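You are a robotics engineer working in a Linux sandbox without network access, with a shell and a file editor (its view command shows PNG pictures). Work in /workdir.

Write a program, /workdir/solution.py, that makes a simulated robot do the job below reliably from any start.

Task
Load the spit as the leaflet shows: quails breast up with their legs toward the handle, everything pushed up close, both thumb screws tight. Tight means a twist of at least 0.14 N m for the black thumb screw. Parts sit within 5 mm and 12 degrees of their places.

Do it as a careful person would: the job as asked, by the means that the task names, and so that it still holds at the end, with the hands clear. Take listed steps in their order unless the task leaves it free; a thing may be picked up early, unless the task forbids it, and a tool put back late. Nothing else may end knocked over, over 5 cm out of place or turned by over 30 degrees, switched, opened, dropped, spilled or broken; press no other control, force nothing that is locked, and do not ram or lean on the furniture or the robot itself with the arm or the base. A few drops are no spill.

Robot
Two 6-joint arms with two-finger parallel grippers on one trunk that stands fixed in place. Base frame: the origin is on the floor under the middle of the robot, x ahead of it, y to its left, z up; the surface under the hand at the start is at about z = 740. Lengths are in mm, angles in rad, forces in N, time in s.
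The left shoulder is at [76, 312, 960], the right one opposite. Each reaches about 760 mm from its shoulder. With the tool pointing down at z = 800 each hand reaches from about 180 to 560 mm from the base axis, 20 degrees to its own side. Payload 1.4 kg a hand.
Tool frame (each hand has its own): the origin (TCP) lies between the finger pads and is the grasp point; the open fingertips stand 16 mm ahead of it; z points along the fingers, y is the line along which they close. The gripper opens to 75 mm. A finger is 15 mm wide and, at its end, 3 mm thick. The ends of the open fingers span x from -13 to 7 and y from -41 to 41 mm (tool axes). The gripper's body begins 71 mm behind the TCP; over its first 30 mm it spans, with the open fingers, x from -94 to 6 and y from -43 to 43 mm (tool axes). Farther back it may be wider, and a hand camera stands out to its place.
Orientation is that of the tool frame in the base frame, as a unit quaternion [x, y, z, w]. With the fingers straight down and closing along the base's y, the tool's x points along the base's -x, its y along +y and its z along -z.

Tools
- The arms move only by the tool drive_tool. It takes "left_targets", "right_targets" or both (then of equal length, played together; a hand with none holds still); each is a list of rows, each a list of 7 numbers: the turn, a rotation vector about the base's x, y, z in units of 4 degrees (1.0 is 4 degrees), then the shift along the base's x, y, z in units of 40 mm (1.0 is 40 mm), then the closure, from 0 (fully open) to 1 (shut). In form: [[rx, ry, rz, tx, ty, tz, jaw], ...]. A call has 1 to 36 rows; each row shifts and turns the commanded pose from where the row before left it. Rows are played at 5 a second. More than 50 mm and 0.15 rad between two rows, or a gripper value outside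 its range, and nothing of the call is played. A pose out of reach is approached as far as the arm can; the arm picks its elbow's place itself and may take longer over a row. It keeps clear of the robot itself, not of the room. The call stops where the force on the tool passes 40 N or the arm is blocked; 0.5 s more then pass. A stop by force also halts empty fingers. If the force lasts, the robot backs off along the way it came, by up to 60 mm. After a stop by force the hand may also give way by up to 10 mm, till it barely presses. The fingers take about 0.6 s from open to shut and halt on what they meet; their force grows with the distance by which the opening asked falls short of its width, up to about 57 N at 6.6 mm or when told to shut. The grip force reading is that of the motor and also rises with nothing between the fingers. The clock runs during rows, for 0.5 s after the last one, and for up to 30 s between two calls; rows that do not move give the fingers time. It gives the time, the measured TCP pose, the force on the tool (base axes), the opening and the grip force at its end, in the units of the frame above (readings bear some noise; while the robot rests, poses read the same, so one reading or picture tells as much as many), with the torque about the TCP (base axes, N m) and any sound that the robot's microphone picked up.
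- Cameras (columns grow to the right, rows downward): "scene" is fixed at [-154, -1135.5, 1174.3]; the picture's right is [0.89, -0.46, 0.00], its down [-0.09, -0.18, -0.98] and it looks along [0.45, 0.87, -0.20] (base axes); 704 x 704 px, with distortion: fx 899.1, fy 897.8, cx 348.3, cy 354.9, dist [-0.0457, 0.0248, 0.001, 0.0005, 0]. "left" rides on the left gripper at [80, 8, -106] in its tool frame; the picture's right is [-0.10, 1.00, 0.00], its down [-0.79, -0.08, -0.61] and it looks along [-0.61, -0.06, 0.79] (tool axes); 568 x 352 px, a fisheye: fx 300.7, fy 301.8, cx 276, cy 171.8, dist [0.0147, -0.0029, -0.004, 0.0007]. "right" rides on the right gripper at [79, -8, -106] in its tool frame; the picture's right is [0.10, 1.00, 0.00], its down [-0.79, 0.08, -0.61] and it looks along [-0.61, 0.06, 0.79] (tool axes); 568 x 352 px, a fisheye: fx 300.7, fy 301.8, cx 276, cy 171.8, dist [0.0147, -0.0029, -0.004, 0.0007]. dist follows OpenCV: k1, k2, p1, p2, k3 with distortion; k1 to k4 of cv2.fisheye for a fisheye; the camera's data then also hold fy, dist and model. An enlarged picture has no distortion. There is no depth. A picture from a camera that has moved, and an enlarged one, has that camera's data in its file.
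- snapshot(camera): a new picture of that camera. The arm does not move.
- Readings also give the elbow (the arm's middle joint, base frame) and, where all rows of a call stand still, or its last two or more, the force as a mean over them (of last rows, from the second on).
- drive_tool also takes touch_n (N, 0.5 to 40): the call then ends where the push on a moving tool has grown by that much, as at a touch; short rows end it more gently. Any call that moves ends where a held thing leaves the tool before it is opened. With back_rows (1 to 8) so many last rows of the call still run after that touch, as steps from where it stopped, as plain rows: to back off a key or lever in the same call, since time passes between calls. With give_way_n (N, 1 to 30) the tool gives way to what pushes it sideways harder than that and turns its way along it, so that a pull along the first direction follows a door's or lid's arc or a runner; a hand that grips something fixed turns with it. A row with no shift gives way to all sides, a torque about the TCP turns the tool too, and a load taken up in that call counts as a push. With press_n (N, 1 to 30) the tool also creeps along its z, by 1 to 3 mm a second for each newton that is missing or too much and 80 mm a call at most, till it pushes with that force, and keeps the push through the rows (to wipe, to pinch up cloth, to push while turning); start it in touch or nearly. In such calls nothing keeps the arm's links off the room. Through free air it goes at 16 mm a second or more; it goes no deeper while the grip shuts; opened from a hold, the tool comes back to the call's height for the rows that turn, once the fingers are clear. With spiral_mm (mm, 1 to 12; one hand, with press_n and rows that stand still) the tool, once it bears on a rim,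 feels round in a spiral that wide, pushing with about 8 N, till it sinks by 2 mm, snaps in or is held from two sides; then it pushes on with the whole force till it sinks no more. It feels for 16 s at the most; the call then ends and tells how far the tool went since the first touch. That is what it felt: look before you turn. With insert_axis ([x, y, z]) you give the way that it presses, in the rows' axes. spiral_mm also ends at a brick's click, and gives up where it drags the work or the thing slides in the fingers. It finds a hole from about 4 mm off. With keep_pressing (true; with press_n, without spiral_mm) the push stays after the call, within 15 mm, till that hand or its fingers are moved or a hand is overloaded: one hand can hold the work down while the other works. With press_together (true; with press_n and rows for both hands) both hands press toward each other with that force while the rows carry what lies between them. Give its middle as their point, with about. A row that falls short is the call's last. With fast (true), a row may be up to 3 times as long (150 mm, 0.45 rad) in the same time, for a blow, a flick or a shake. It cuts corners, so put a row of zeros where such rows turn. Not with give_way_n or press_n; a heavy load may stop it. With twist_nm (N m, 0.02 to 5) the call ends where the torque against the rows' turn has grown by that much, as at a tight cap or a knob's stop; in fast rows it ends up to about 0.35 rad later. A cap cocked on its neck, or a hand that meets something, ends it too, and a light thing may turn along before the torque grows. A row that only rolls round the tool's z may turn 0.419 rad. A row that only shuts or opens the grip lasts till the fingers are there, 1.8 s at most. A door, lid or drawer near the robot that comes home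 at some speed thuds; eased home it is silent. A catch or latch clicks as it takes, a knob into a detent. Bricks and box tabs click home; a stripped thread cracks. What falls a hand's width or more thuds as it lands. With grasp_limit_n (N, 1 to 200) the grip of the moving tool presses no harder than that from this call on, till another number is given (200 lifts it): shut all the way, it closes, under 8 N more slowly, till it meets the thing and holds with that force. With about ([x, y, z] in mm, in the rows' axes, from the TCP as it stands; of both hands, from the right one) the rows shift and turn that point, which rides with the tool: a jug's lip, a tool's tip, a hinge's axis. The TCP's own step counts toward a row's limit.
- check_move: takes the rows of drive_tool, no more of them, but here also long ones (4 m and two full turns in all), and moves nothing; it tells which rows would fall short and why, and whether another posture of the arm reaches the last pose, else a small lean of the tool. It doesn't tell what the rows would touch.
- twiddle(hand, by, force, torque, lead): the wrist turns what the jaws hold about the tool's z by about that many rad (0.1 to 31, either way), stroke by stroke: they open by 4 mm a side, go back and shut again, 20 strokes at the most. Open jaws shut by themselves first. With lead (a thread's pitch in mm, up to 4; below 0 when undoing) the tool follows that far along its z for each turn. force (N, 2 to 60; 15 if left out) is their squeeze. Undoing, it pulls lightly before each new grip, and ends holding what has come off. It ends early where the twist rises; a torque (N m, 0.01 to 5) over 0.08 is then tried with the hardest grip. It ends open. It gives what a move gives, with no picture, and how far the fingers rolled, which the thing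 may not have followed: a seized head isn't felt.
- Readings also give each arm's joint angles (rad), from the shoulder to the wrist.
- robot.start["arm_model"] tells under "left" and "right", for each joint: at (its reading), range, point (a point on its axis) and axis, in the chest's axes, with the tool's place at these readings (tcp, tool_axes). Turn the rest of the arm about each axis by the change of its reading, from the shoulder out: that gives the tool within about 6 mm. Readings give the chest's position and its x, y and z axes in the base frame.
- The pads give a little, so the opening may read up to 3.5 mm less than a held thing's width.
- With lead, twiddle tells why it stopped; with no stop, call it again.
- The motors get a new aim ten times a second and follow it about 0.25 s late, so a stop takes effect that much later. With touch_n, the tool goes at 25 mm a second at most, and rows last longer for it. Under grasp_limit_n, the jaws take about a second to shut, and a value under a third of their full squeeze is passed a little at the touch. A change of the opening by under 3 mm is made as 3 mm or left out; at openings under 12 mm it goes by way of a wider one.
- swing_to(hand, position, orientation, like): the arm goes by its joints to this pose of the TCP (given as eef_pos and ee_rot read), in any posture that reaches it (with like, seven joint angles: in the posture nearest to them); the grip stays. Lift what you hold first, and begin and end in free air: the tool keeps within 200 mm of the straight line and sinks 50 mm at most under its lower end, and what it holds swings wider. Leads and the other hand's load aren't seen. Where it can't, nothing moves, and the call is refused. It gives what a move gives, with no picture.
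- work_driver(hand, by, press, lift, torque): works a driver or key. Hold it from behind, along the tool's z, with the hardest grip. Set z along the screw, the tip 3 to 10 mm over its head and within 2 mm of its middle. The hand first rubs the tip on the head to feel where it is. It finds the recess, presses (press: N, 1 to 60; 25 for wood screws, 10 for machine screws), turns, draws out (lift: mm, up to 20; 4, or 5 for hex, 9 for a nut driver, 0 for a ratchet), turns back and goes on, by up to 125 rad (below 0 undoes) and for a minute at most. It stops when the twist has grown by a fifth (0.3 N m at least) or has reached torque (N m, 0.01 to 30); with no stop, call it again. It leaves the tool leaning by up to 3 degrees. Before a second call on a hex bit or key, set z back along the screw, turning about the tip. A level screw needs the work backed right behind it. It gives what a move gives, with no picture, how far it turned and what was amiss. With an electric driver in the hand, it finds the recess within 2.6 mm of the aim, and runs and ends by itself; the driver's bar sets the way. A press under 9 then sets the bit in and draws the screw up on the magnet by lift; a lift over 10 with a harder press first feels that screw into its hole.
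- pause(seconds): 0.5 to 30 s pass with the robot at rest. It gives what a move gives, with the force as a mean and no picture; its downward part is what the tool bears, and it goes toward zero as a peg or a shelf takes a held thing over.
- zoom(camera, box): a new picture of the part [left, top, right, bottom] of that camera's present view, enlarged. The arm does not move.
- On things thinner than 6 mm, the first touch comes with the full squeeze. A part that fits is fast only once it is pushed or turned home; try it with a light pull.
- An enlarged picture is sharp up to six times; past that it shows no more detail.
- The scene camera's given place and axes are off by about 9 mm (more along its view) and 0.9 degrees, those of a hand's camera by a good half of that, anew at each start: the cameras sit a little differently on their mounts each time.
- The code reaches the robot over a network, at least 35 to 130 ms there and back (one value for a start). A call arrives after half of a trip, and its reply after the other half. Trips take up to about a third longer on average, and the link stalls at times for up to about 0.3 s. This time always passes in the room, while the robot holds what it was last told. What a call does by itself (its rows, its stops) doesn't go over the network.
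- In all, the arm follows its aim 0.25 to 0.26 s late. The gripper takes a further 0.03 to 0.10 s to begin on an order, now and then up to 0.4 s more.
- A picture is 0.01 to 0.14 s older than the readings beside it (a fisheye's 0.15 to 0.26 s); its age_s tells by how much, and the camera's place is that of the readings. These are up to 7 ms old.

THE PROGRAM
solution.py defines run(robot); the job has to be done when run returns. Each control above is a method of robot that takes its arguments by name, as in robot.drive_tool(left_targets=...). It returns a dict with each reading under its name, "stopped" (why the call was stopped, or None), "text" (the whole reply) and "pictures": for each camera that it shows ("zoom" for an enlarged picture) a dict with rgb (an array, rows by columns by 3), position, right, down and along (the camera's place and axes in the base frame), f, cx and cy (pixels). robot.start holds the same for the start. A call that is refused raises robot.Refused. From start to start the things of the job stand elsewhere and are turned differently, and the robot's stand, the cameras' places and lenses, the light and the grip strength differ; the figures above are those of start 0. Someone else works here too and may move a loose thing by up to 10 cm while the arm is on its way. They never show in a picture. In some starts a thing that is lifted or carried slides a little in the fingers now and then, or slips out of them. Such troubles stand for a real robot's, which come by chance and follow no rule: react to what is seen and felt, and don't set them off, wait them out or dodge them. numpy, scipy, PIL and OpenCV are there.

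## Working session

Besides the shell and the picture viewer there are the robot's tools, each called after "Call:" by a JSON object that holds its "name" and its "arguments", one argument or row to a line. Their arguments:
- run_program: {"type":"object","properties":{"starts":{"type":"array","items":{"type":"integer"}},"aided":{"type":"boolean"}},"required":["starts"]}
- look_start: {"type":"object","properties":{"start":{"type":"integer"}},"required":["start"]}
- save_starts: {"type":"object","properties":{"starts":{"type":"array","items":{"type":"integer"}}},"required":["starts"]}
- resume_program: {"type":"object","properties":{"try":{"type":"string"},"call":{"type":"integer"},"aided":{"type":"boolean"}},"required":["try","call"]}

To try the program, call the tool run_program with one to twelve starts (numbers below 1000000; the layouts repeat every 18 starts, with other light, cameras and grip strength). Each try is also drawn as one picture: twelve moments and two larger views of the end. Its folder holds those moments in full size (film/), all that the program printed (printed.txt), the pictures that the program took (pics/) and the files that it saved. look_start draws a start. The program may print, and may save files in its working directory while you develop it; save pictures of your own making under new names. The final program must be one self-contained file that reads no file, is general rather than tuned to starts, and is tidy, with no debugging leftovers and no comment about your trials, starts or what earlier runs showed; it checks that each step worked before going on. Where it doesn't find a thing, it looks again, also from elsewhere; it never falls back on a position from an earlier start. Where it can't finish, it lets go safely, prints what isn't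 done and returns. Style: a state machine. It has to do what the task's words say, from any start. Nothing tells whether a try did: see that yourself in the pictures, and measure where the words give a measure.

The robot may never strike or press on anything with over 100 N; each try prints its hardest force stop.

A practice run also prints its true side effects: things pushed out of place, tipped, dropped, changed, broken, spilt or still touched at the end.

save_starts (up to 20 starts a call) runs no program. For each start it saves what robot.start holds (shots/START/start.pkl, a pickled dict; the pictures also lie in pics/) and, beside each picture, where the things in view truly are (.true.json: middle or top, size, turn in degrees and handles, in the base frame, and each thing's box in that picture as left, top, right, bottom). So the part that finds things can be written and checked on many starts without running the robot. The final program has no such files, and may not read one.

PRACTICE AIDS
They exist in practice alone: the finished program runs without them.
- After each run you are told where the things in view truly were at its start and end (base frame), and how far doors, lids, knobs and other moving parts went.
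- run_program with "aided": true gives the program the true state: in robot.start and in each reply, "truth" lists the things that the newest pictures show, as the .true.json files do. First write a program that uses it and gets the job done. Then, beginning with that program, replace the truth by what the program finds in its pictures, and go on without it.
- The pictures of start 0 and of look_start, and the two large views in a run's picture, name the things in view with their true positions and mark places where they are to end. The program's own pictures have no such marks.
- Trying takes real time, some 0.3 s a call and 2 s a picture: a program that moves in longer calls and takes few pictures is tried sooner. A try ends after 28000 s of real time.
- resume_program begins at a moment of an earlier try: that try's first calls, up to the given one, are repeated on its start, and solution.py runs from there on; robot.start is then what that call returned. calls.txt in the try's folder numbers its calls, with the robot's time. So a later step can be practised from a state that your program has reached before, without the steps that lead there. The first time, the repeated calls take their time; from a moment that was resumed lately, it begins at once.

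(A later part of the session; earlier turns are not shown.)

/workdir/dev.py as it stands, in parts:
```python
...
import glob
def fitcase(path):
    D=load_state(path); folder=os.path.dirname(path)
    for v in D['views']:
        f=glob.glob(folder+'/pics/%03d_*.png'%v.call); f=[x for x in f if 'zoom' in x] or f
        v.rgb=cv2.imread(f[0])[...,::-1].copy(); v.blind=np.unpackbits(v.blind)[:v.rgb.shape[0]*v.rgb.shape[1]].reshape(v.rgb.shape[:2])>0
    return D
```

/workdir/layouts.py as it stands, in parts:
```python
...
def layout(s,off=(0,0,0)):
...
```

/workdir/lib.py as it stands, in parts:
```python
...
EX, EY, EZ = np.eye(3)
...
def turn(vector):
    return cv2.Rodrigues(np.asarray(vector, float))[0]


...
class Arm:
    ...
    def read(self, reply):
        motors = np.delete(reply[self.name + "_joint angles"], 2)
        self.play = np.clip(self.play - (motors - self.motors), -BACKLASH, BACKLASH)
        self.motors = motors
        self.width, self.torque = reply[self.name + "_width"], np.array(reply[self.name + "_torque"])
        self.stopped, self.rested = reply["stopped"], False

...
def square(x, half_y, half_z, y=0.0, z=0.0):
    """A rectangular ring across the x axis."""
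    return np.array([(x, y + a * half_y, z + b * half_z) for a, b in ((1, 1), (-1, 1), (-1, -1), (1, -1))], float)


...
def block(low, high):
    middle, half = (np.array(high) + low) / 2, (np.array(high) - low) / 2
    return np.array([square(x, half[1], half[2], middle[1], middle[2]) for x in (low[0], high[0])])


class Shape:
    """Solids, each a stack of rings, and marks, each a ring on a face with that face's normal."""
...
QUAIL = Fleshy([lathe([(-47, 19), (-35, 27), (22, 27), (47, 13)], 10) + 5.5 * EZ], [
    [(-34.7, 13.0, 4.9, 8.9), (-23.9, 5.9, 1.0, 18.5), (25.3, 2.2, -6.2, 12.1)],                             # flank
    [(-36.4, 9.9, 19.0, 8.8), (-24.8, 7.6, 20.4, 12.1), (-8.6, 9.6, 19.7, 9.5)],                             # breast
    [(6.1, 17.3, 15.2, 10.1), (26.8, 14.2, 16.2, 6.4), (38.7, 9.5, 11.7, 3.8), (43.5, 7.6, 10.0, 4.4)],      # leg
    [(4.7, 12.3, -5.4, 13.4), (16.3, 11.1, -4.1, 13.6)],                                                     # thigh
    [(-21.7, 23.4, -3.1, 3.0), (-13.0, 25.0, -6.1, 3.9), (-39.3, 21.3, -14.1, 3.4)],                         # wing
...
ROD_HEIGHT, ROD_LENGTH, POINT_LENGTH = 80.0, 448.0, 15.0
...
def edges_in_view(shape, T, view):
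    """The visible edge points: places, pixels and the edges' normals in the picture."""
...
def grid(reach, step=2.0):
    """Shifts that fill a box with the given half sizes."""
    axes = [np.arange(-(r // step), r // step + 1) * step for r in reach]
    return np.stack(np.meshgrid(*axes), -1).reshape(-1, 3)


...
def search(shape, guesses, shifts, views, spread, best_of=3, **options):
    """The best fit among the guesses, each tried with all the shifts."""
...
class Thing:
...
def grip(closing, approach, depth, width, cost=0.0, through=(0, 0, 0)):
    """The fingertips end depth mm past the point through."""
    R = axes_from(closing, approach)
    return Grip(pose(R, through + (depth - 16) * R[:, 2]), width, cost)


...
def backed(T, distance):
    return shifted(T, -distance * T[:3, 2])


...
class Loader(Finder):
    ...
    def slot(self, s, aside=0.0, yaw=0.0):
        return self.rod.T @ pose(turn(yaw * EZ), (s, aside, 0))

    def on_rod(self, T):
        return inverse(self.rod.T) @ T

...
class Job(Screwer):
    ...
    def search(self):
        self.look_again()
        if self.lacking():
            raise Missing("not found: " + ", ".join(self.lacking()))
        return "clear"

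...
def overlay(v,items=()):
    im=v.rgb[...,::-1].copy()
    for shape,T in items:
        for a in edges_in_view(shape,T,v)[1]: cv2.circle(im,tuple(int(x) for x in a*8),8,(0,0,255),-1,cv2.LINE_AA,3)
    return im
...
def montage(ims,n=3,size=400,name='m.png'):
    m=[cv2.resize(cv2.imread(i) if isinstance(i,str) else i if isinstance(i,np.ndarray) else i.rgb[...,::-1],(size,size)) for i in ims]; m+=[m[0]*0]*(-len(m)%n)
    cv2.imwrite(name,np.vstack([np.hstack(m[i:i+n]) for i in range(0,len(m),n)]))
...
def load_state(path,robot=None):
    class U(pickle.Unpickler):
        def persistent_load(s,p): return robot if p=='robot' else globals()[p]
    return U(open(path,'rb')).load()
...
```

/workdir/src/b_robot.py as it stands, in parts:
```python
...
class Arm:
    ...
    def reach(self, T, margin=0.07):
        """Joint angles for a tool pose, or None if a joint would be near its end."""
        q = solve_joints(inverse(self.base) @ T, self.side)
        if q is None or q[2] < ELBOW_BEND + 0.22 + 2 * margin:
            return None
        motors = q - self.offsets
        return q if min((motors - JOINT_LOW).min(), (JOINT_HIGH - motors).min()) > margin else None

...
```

```bash
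cd /workdir && cut -c1-200 runs/043_start7/log.txt | sed -n '171,260p' | grep -v rod_error; tail -1 runs/043_start7/log.txt
```

```text
 708 STATE inspect double fork
 715   measure_on_rod double fork 0.64 [537.0 1.8 821.1] y89.9 r[2.2 0.1 -0.5] d[-3.2 0.2 -0.2] TRUE [540, 3, 819] y89 t0
 715   on rod double fork [339.7 0.1 2.0] x[-57.3 0.5 0.1] z[0.1 1.6 57.3]
 715   best_reach left [0.0 -16.7 18.3] x[0.0 -45.3 -35.1] z[0.0 35.1 -45.3] from 340 to 141 goal 141 0.1s
 719   take double fork 0.68 [531.2 4.5 821.0] y90.5 r[-0.1 0.2 0.6] d[2.8 5.8 -0.3] TRUE [540, 3, 819] y89 t0
 726   took left double fork 13.1 [-0.0 16.7 18.3] x[-0.0 45.3 -35.1] z[0.0 -35.1 -45.3]
 728   check_hold double fork 0.54 [532.4 2.6 820.6] y89.7 r[-1.1 -0.3 -0.6] d[0.0 -0.7 -0.5] TRUE [540, 2, 819] y91 t0
 728   check_hold double fork 0.70 [524.9 2.6 819.2] y90.2 r[44.8 -0.2 0.0] d[0.1 12.8 -2.7] TRUE [540, 2, 819] y91 t0
 735   check_hold double fork 0.66 [528.4 5.8 816.2] y89.8 r[0.7 0.3 -0.2] d[-0.6 -0.4 -1.3] TRUE [540, 2, 820] y90 t9
 741 CHECK advance (97s) call 741 t 1363.5
 741 STATE advance double fork
 750   slide left 142.6/141.4 r[0.3 1.4 -0.7] d[-6.3 -1.6 -1.1] 13.3
 753   check_hold double fork 0.62 [528.5 147.9 818.5] y79.7 r[-0.4 -0.1 -0.1] d[0.1 -0.5 1.1] TRUE [540, 144, 820] y83 t3
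 763   slide left -17.4/19.0 r[-0.2 0.4 -0.7] d[-5.9 -0.1 -0.4] 13.3
 766   check_hold double fork 0.66 [530.4 148.8 818.3] y80.2 r[0.0 -1.2 0.2] d[0.3 -0.9 -0.3] TRUE [540, 145, 820] y83 t2
 776   slide left -15.4/19.0 r[-0.4 0.3 -0.5] d[-2.9 -0.3 -1.0] 13.3
 779   check_hold double fork 0.64 [531.2 152.4 817.3] y82.2 r[0.3 -0.3 -0.7] d[0.1 -1.0 -0.7] TRUE [540, 148, 820] y85 t3
 789   slide left -12.7/19.0 r[-0.0 0.6 -1.2] d[-5.7 -0.2 -0.8] 13.3
 792   check_hold double fork 0.54 [531.5 152.8 817.4] y81.1 r[-0.0 -0.7 0.3] d[-0.4 -0.1 0.2] TRUE [540, 149, 820] y83 t3
 792   check_hold double fork 0.58 [533.8 153.0 817.3] y80.9 r[18.0 1.4 -0.2] d[-0.0 3.8 -4.5] TRUE [540, 149, 820] y83 t3
 803   slide left -13.2/19.0 r[-0.3 0.2 -0.8] d[-2.3 -0.3 -1.0] 13.3
 806   check_hold double fork 0.65 [532.4 157.2 818.3] y85.1 r[-0.0 0.4 0.1] d[-0.2 0.0 -0.1] TRUE [540, 153, 820] y87 t4
 816   slide left -9.2/19.0 r[0.1 0.5 -0.7] d[-2.8 -0.5 -0.8] 13.3
 816 TROUBLE Trouble('the tines do not go into the quail') ['advance', 'mate']
 817 CHECK recover (211s) call 817 t 1454.8
 817 STATE recover double fork
 826   measure_on_rod double fork 0.47 [533.0 168.2 817.8] y85.4 r[1.1 0.3 -1.8] d[9.6 0.3 -0.0] TRUE [540, 167, 819] y83 t0
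 826   on rod double fork [173.2 -2.8 -1.7] x[-57.1 5.1 -0.2] z[-0.1 1.6 57.3]
 827 CHECK inspect (22s) call 827 t 1470.8
 827 STATE inspect double fork
 833   measure_on_rod double fork 0.48 [533.6 168.2 817.8] y82.6 r[-1.5 -0.4 -2.8] d[0.1 -0.6 0.1] TRUE [540, 167, 819] y83 t0
 833   on rod double fork [173.2 -2.2 -1.6] x[-56.8 7.8 0.1] z[0.1 0.0 57.3]
 833   best_reach left [0.0 -13.9 19.3] x[0.0 -49.1 -29.5] z[0.0 29.5 -49.1] from 173 to 141 goal 141 0.0s
 837   take double fork 0.68 [538.0 167.8 818.3] y83.3 r[-0.6 0.0 0.8] d[0.2 -4.4 0.5] TRUE [540, 167, 819] y83 t0
 844   took left double fork 13.3 [-0.0 13.9 19.3] x[-0.0 49.1 -29.5] z[0.0 -29.5 -49.1]
 846   check_hold double fork 0.49 [537.7 168.8 817.9] y83.5 r[-0.5 0.4 0.0] d[0.6 1.7 -0.9] TRUE [540, 169, 819] y84 t1
 846   check_hold double fork 0.62 [533.0 169.4 813.7] y83.5 r[46.3 1.1 -0.0] d[0.7 13.8 -5.0] TRUE [540, 169, 819] y84 t1
 853   check_hold double fork 0.65 [535.2 170.5 816.2] y90.1 r[2.8 -0.2 -0.5] d[-0.1 -0.6 0.6] TRUE [540, 169, 820] y90 t9
 859 CHECK advance (86s) call 859 t 1514.6
 859 STATE advance double fork
 862   check_hold double fork 0.64 [536.1 168.8 818.3] y84.2 r[0.4 0.4 -0.1] d[-0.3 0.0 -0.3] TRUE [540, 169, 820] y87 t5
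 872   slide left 2.7/19.0 r[-0.5 -0.5 -0.1] d[2.5 -0.3 -0.7] 13.3
 875   check_hold double fork 0.65 [536.7 169.3 819.0] y84.0 r[0.1 -0.2 0.3] d[-0.3 -0.0 -0.2] TRUE [540, 170, 820] y85 t1
 885   slide left 1.0/19.0 r[-0.5 0.0 -0.6] d[-0.1 -1.0 -1.0] 13.3
 888   check_hold double fork 0.70 [536.0 167.4 819.0] y84.4 r[2.4 -0.1 -0.2] d[-0.1 -0.6 0.5] TRUE [540, 168, 821] y86 t0
 894   slide left 2.0/19.0 r[-0.5 -0.1 -0.7] d[0.3 -1.0 0.2] 13.3
 897   check_hold double fork 0.72 [535.9 166.0 819.3] y82.9 r[0.2 0.1 -0.2] d[-0.1 0.0 0.1] TRUE [540, 168, 820] y85 t3
 908   slide left 2.4/19.0 r[-1.5 -0.7 -1.3] d[2.8 -0.9 1.5] 13.3
 911   check_hold double fork 0.70 [536.7 167.2 820.4] y87.3 r[0.2 -0.3 -0.5] d[-0.2 -0.6 -0.2] TRUE [539, 168, 821] y90 t1
 921   slide left 1.4/19.0 r[-0.5 -0.3 -0.3] d[0.7 -0.1 0.3] 13.3
 921 TROUBLE Trouble('the tines do not go into the quail') ['advance', 'mate']
 921 SPENT 1982 {'drive_tool': array([479.0, 1622.2, 75567.2]), 'pause': array([108.0, 221.9, 9557.6]), 'zoom': array([77.0, 91.5, 0.0]), 'snapshot': array([5.0, 6.6, 0.0])}
 921 SPENT 1982 {'drive_tool': array([479.0, 1622.2, 75567.2]), 'pause': array([108.0, 221.9, 9557.6]), 'zoom': array([77.0, 91.5, 0.0]), 'snapshot': array([5.0, 6.6, 0.0])}
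```

```bash
cd /workdir && R=runs/043_start7; python3 - <<'EOF'
import cv2,numpy as np
R='runs/043_start7/'
a=[cv2.imread(R+f) for f in ['f0536_check_hold.jpg','f0577_check_hold.jpg','f0596_check_hold.jpg','f0617_check_hold.jpg','f0631_measure_on_rod.jpg','f0719_take.jpg','f0728_check_hold.jpg']]
cv2.imwrite('v/m.png',np.vstack([np.hstack(a[:4]),np.hstack(a[4:])]))
EOF
```

```text
(no output)
```

View /workdir/v/m.png

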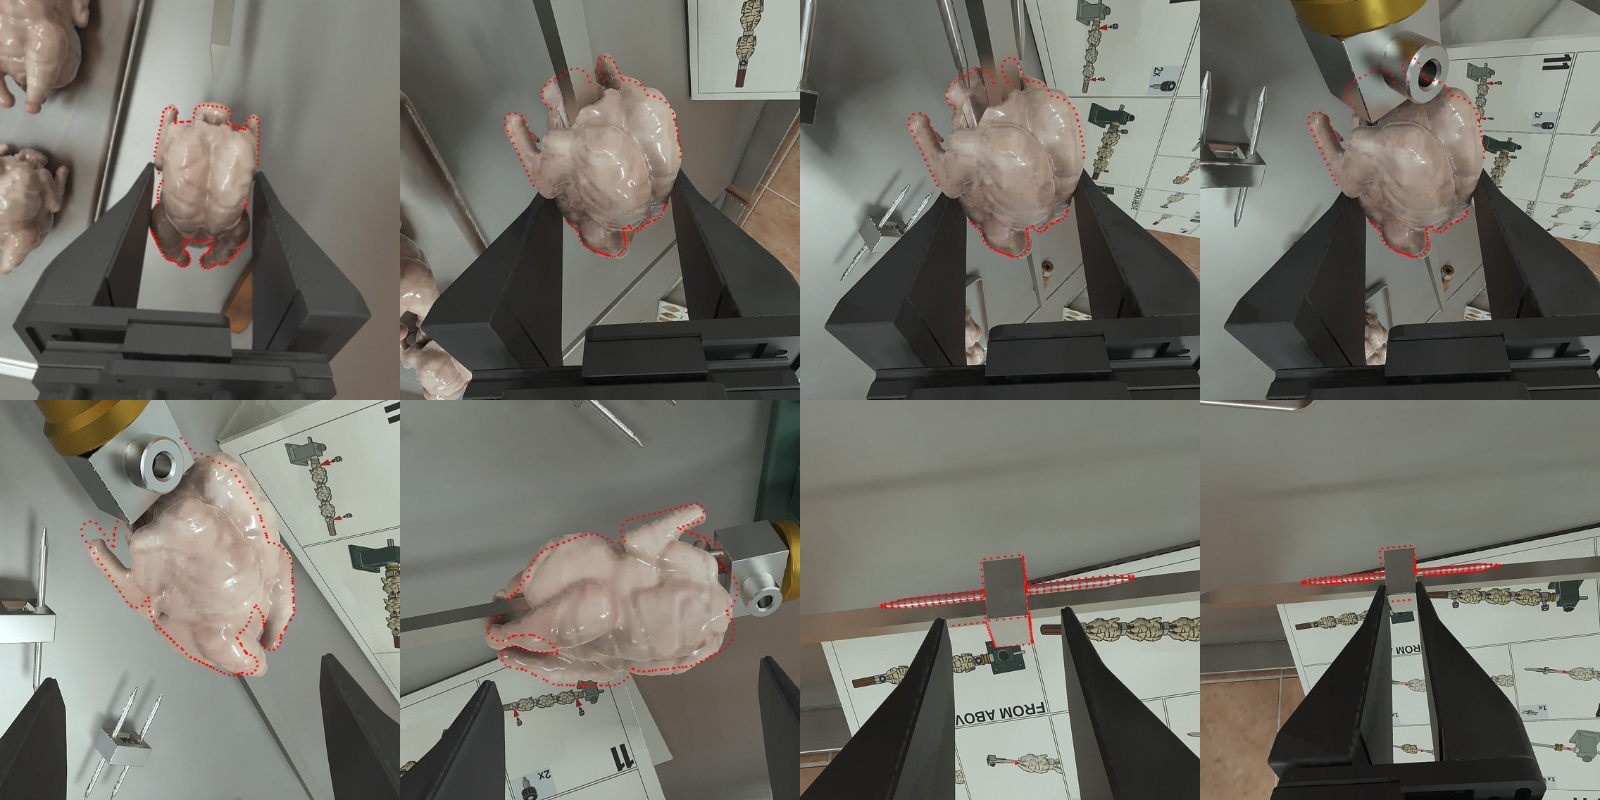

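```bash
cd /workdir && cat > t6.py <<'EOF'
from layouts import *
import lib
print(sorted(os.listdir('runs/043_start7/pics'))[:6],sorted(os.listdir('runs/043_start7/pics'))[-3:]); print(open('runs/043_start7/calls.txt').read().split('\n')[250:262])
print(sum(1 for l in open('runs/043_start7/calls.txt') if 'zoom' in l or 'snapshot' in l), len(glob.glob('runs/043_start7/pics/*.png')))
EOF
python3 t6.py; cat runs/043_start7/pics/$(ls runs/043_start7/pics | grep json | tail -1)
```

```text
['297_zoom.json', '297_zoom.png', '300_zoom.json', '300_zoom.png', '304_zoom.json', '304_zoom.png'] ['958_zoom.png', '972_zoom.json', '972_zoom.png']
['251 515.7 s pause', '252 518.3 s pause', '253 523.7 s drive_tool', '254 528.1 s drive_tool', '255 529.4 s pause', '256 529.5 s zoom', '257 532.8 s drive_tool', '258 534.2 s pause', '259 534.2 s zoom', '260 536.3 s pause', '261 537.4 s drive_tool', '262 538.7 s pause']
169 82
{"position": [390.5, 172.7, 823.6], "right": [0.0493, 0.9881, 0.1459], "down": [-0.1785, -0.135, 0.9747], "along": [0.9828, -0.074, 0.1697], "f": 414.9, "cx": 297.2, "cy": 302.5, "age_s": 0.202}
```

```bash
cd /workdir && cat > t7.py <<'EOF'
from layouts import *
for s in (12,13,2,14,17):
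    job=layout(s); R=job.arms[1]; print('layout',s,job.rod.place)
    for way in (1,-1):
        for lean in (-.3,0,.3,.6):
            ok=[]
            for roll in np.arange(0,1.1,.05):
                g=grip(turn(roll*EX)@EY*-way,turn(roll*EX)@turn(lean*EY)@-EZ,7,56,0,(0,0,4))
                ok.append(all(R.reach(backed(job.slot(x)@g.T,b),.07) is not None for x in (411,460,520) for b in (0,25)))
            print('  way',way,'lean',lean,'rolls',[round(float(r),2) for r in np.arange(0,1.1,.05)[ok][[0,-1]]] if any(ok) else None,end=';')
        print()
EOF
python3 t7.py
```

```text
layout 12 [640. 340. 820.]
  way 1 lean -0.3 rolls [0.85, 1.05];  way 1 lean 0 rolls [0.6, 1.05];  way 1 lean 0.3 rolls [0.45, 1.05];  way 1 lean 0.6 rolls [0.35, 1.05];
  way -1 lean -0.3 rolls [0.95, 1.05];  way -1 lean 0 rolls [0.4, 1.05];  way -1 lean 0.3 rolls [0.35, 1.05];  way -1 lean 0.6 rolls [0.3, 1.05];
layout 13 [590. 340. 820.]
  way 1 lean -0.3 rolls [0.65, 1.05];  way 1 lean 0 rolls [0.4, 1.05];  way 1 lean 0.3 rolls [0.25, 1.05];  way 1 lean 0.6 rolls [0.15, 1.05];
  way -1 lean -0.3 rolls None;  way -1 lean 0 rolls [0.2, 1.05];  way -1 lean 0.3 rolls [0.15, 1.05];  way -1 lean 0.6 rolls [0.1, 1.05];
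layout 2 [590. 290. 820.]
  way 1 lean -0.3 rolls [0.45, 1.05];  way 1 lean 0 rolls [0.3, 1.05];  way 1 lean 0.3 rolls [0.15, 1.05];  way 1 lean 0.6 rolls [0.1, 1.05];
  way -1 lean -0.3 rolls [0.3, 1.05];  way -1 lean 0 rolls [0.15, 1.05];  way -1 lean 0.3 rolls [0.1, 1.05];  way -1 lean 0.6 rolls [0.15, 1.05];
layout 14 [590. 240. 820.]
  way 1 lean -0.3 rolls [0.35, 1.05];  way 1 lean 0 rolls [0.2, 1.05];  way 1 lean 0.3 rolls [0.15, 1.05];  way 1 lean 0.6 rolls [0.15, 1.05];
  way -1 lean -0.3 rolls [0.2, 1.05];  way -1 lean 0 rolls [0.15, 1.05];  way -1 lean 0.3 rolls [0.15, 1.05];  way -1 lean 0.6 rolls [0.2, 1.05];
layout 17 [590. 190. 820.]
  way 1 lean -0.3 rolls [0.25, 1.05];  way 1 lean 0 rolls [0.15, 1.05];  way 1 lean 0.3 rolls [0.1, 1.05];  way 1 lean 0.6 rolls [0.2, 1.05];
  way -1 lean -0.3 rolls [0.15, 1.05];  way -1 lean 0 rolls [0.1, 1.05];  way -1 lean 0.3 rolls [0.2, 1.05];  way -1 lean 0.6 rolls [0.3, 1.05];
```

```bash
cd /workdir && python3 - <<'EOF'
s=open('dev.py').read()
s=s[:s.index('def fitcase')]+'''def fitcase(path):
    D=load_state(path); folder=os.path.dirname(path)
    pics=sorted(glob.glob(folder+'/pics/*.png'),key=lambda f:int(os.path.basename(f).split('_')[0])); pics=[f for f in pics if not os.path.basename(f).startswith('000')]
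    calls=[int(l.split()[0]) for l in open(folder+'/calls.txt') if 'zoom' in l or 'snapshot' in l]; m=dict(zip(calls[::-1],pics[::-1]))
    for v in D['views']:
        v.rgb=cv2.imread(m[v.call])[...,::-1].copy(); v.blind=np.unpackbits(v.blind)[:v.rgb.shape[0]*v.rgb.shape[1]].reshape(v.rgb.shape[:2])>0
    return D
def job_at(t):
    f=min(glob.glob('/workdir/state/*.pkl'),key=lambda f:abs(float(os.path.basename(f).split('_')[0])-t)); return load_state(f)[1][0]
'''
open('dev.py','w').write(s)
EOF
cat > t6.py <<'EOF'
from layouts import *
job=job_at(1118.4); ims=[]
for c in (554,577,596,617):
    D=fitcase('runs/043_start7/f%04d_check_hold_qu.pkl'%c); v=D['views'][0]; s=min(job.on_rod(D['T'])[0,3],job.length-30)
    covers=job.loaded+[Thing('quail',QUAIL,D['T'])]
    piece = Shape([[square(max(-s, -110), 4, 4), square(min(job.length - POINT_LENGTH - s, 110), 4, 4)]])
    v.screens=[Thing("", Shape([block(thing.shape.low, thing.shape.high)], spacing=50), thing.T) if thing.name == "quail" else thing for thing in covers]
    T,f=search(piece,[job.slot(s)],grid([0,4,2],1.0)@job.rod.T[:3,:3].T,[v],(0.01,0.003,0.003,0.01,1.5,1.5),spans=(1.5,1.2,.8),view_slack=.05)
    print(c,f,T[:3,3]-job.slot(s)[:3,3],len(edges_in_view(piece,T,v)[0]),v.rgb.shape); ims.append(overlay(v,[(piece,T)]))
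montage(ims,2,600,'v/m.png')
EOF
python3 t6.py
```

```text
554 0.756820449247044 [ 0.7  0.  -2. ] 48 (568, 568, 3)
577 0.04042425271428556 [-2.1 -0.  -1.1] 31 (568, 568, 3)
596 0.05046521827012422 [-2.7 -0.   1.2] 28 (568, 568, 3)
617 0.0 [0. 0. 0.] 0 (568, 568, 3)
```

View /workdir/v/m.png

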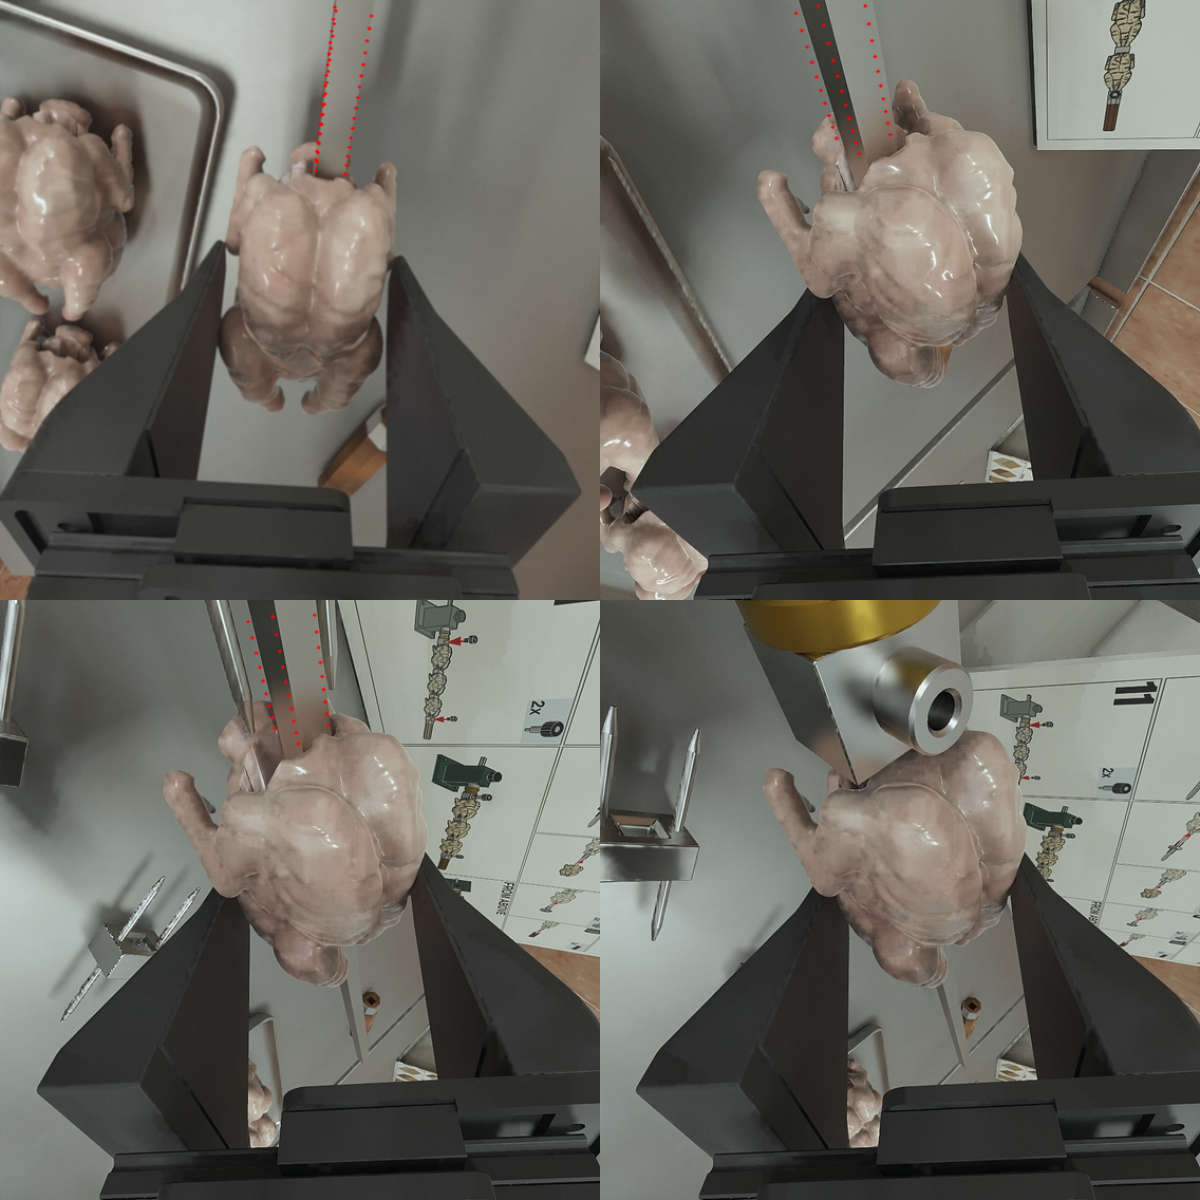

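```bash
cd /workdir && ls && wc -l src/*.py && cat build.sh && cat exp_common.py && cat exp9.py
```

```text
__pycache__
build.sh
dev.py
e.py
exp5.py
exp6.py
exp7.py
exp8.py
exp9.py
exp_common.py
layouts.py
lib.py
mont.py
o1.txt
o2.txt
old
pics
q1.py
q2.py
q3.py
q4.py
q5.py
q6.py
q7.py
runs
screw_dev.py
shots
show_truth.py
skills_dev.py
solution.py
src
start0
state
surveys
t1.py
t2.py
t3.py
t4.py
t5.py
t6.py
t7.py
v
   162 src/a_base.py
   360 src/b_robot.py
   153 src/c_calib.py
   160 src/d_shapes.py
   136 src/e_fit.py
   135 src/f_world.py
   127 src/g_parts.py
   111 src/h_plans.py
   114 src/i_hands.py
   263 src/j_scan.py
   187 src/k_rod.py
   130 src/l_screws.py
   190 src/m_job.py
  2228 total
#!/bin/bash
# lib.py = library + development helpers; solution.py = that + an experiment file
cd /workdir; cat src/[a-z]_*.py exp_common.py > lib.py; cat lib.py $1 > solution.py; python3 -m py_compile solution.py

import pickle,time,os,sys,glob,traceback
np.set_printoptions(precision=1,suppress=True,linewidth=220,formatter={'float_kind':lambda x:'%.1f'%x})
def flat(p,yaw): return pose(turn([0,0,yaw]),p)
def show(T): return '%s x%s z%s'%(T[:3,3],np.round(T[:3,0]*57.3,1),np.round(T[:3,2]*57.3,1))
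def dif(A,B):
    d=difference(A,B); return 'r%s d%s'%(d[:3]*57.3,d[3:])
def overlay(v,items=()):
    im=v.rgb[...,::-1].copy()
    for shape,T in items:
        for a in edges_in_view(shape,T,v)[1]: cv2.circle(im,tuple(int(x) for x in a*8),8,(0,0,255),-1,cv2.LINE_AA,3)
    return im
def pic(name,v,items=()): cv2.imwrite(name+'.png',overlay(v,items))
def montage(ims,n=3,size=400,name='m.png'):
    m=[cv2.resize(cv2.imread(i) if isinstance(i,str) else i if isinstance(i,np.ndarray) else i.rgb[...,::-1],(size,size)) for i in ims]; m+=[m[0]*0]*(-len(m)%n)
    cv2.imwrite(name,np.vstack([np.hstack(m[i:i+n]) for i in range(0,len(m),n)]))
SPENT=collections.defaultdict(lambda:np.zeros(3)); LOG=[]; ROBOT=[None]
def log(*a):
    r=ROBOT[0]
    with open('log.txt','a') as f: print('%4d'%(r.calls if r else 0),*a,file=f)
class Proxy:
    def __init__(s,r,calls=0): s.r=r; s.calls=calls; s.start=r.start; s.Refused=r.Refused; s.last=s.read=r.start; s.truth=r.start.get('truth',[]); ROBOT[0]=s
    def __getattr__(s,n):
        f=getattr(s.r,n)
        def g(**k):
            s.calls+=1; t0=time.time(); before=s.last.get('time',0); s.last=f(**k); SPENT[n]+=np.array([1,time.time()-t0,s.last.get('time',before)-before])
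            if 'left_width' in s.last: s.read=s.last
            if s.last.get('truth'): s.truth=s.last['truth']
            odd={a:b for a,b in s.last.items() if (a=='stopped' and b) or 'reach' in a or 'sound' in a or 'hear' in a}
            if odd: log('!!',n,str(odd)[:250])
            return s.last
        return g
def save(path,obj):
    class P(pickle.Pickler):
        def persistent_id(s,o):
            if isinstance(o,Proxy): return 'robot'
            if isinstance(o,type) and globals().get(o.__name__) is o: return o.__name__
            if isinstance(o,Shape):
                for k,v in globals().items():
                    if v is o: return k
            if isinstance(o,View): o._slopes={}; o.maps={}
    with open(path,'wb') as f: P(f,2).dump(obj)
def load_state(path,robot=None):
    class U(pickle.Unpickler):
        def persistent_load(s,p): return robot if p=='robot' else globals()[p]
    return U(open(path,'rb')).load()
def key_of(r): return '%.1f_%d'%(r['time'],round(sum(r['left_joint angles'])*1e3+sum(r['right_joint angles'])*1e3))
def checkpoint(robot,name,state):
    r=robot.pause(seconds=.5); save('/workdir/state/%s.pkl'%key_of(r),(robot.calls,state)); log('CHECK',name,'call',robot.calls,'t',r['time'])
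def restore(robot):
    p=Proxy(robot)
    if robot.start['time']<1: return p,None
    path='/workdir/state/%s.pkl'%key_of(robot.start)
    if not os.path.exists(path):
        path=min(glob.glob('/workdir/state/*.pkl'),key=lambda f:abs(float(os.path.basename(f).split('_')[0])-robot.start['time'])+.1*abs(int(f[:-4].split('_')[1])-int(key_of(robot.start).split('_')[1]))); print('nearest',path,key_of(robot.start))
    p.calls,state=load_state(path,p); return p,state
TRUE_NAME={'bearing':'bearing','end fork':'end fork','double fork':'double','quail':'raw quail','handle':'handle','screw':'black'}
def true_near(name,P):
    c=[t for t in ROBOT[0].truth if TRUE_NAME.get(name,name) in t['name']] if ROBOT[0] else []
    if not c: return ''
    t=min(c,key=lambda t:norm(np.array(t['centre'])-P)); return 'TRUE %s y%d t%d'%([int(x) for x in t['centre']],t['yaw'],t['tilt'])
def spy():
    G=globals()
    def wrap(owner,name,after):
        f=owner[name] if isinstance(owner,dict) else getattr(owner,name)
        def g(*a,**k):
            t0=time.time(); r=f(*a,**k); after(r,time.time()-t0,*a,**k); return r
        owner.__setitem__(name,g) if isinstance(owner,dict) else setattr(owner,name,g)
    def located(r,dt,name,guesses,shifts,views,spread):
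        T,f=r; who=sys._getframe(2).f_code.co_name
        if who not in('fit_at_spot','take_stock') or (len(guesses)<9 and f>.35 and len(views)<4): log(' ',who,name,'%.2f'%f,T[:3,3],'y%.1f'%np.degrees(np.arctan2(T[1,0],T[0,0])),dif(inverse(guesses[len(guesses)//2*(who=='fit_at_spot')])@T,np.eye(4)),true_near(name,T[:3,3]))
        if len(views)>3: return
        thin=[copy.copy(v) for v in views]
        for v in thin: v.rgb=None; v.blind=np.packbits(v.blind)
        if hasattr(views[0],'call') and (who!='fit_at_spot' or len(guesses)<9): save('f%04d_%s_%s.pkl'%(ROBOT[0].calls,who,name[:2]),dict(name=name,guesses=guesses,shifts=shifts.astype(np.float32),views=thin,spread=spread,T=T,f=f,truth=true_near(name,T[:3,3])))
        if who=='fit_at_spot' and (len(guesses)>9 or f<.4): return
        cv2.imwrite('f%04d_%s.jpg'%(ROBOT[0].calls,who),np.hstack([cv2.resize(overlay(v,[(kind_of(name).shape,T)]),(400,400)) for v in views[:3]]))
    wrap(G,'locate',located)
    wrap(Arm,'_view',lambda v,dt,*a:setattr(v,'call',ROBOT[0].calls))
    wrap(Arm,'slide',lambda r,dt,arm,start,d,dist,limit,*a:log('  slide',arm.name,'%.1f/%.1f'%(r,dist),dif(arm.tool,shifted(start,r*d)),arm.width))
    wrap(Loader,'rod_error',lambda r,dt,*a:log('  rod_error',r))
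    wrap(Loader,'best_reach',lambda r,dt,j,thing,o,s,goal:log('  best_reach',r[0].name,show(r[1].T),'from %.0f to %.0f goal %.0f'%(s,r[2],goal),'%.1fs'%dt))
    wrap(G,'plan_transfer',lambda r,dt,*a:log('  transfer',r[0].arm.name,'c%.1f'%r[0].cost,show(r[0].grip.T),'to',show(r[1]),'%.1fs'%dt))
    wrap(Hands,'take',lambda r,dt,j,arm,thing,o:log('  took',arm.name,thing.name,arm.width,show(o.T)))
    wrap(G,'best_mount',lambda r,dt,*a:log('  best_mount %.1f'%r[0],a[1].name,a[1].place) if sys._getframe(2).f_code.co_name in('fetch','clear') else 0)
    wrap(Finder,'identify',lambda r,dt,j,spot,names,vs:log('  identify',len(vs),spot[:2],len(names),'%.2f %.2f'%r[:2],r[2].name,r[2].place) if r[0]>.4 or len(vs)==3 else 0)
    wrap(Finder,'measure_rod',lambda r,dt,j:log('  rod',show(j.rod.T),j.length))
    wrap(Loader,'measure_on_rod',lambda r,dt,j,t,*a:log('  on rod',t.name,show(r)))
    wrap(Screwer,'measure_screw',lambda r,dt,j,t,f:log('  sunk %.1f'%r,show(t.T),show(f.T)))
    wrap(Screwer,'best_swing',lambda r,dt,*a:log('  swing',r[0].name,show(r[1].T),r[2:],'%.1fs'%dt))
    wrap(Screwer,'best_azimuth',lambda r,dt,*a:log('  azimuth',r) if sys._getframe(2).f_code.co_name=='insert' else 0)

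STOP_AT=None
def run(robot):
    spy(); robot,saved=restore(robot)
    job,state=saved or (Job(robot),'survey')
    same=troubles=0; T0=time.time()
    try:
      while state and state!=STOP_AT:
        t0=time.time(); log('STATE',state,job.step.name if job.step else 'screw')
        try: state=getattr(job,state)()
        except Trouble as e:
            log('TROUBLE',repr(e),[f.name for f in traceback.extract_tb(e.__traceback__)][1:]); print('TROUBLE',state,e); state='recover'; troubles+=1
            if troubles>2: return
        if state in('find_parts','clear','fetch','inspect','mount','set_screw','turn_screw','recover','advance'): checkpoint(robot,'%s (%.0fs)'%(state,time.time()-t0),(job,state))
        same=0 if state=='fetch' else same+1
        if same>9: print('loop'); return
    except Exception: print(traceback.format_exc()[-500:])
    finally: log('SPENT %.0f'%(time.time()-T0),dict(SPENT)); print('loaded',len(job.loaded),'screws',len(job.screws))
```

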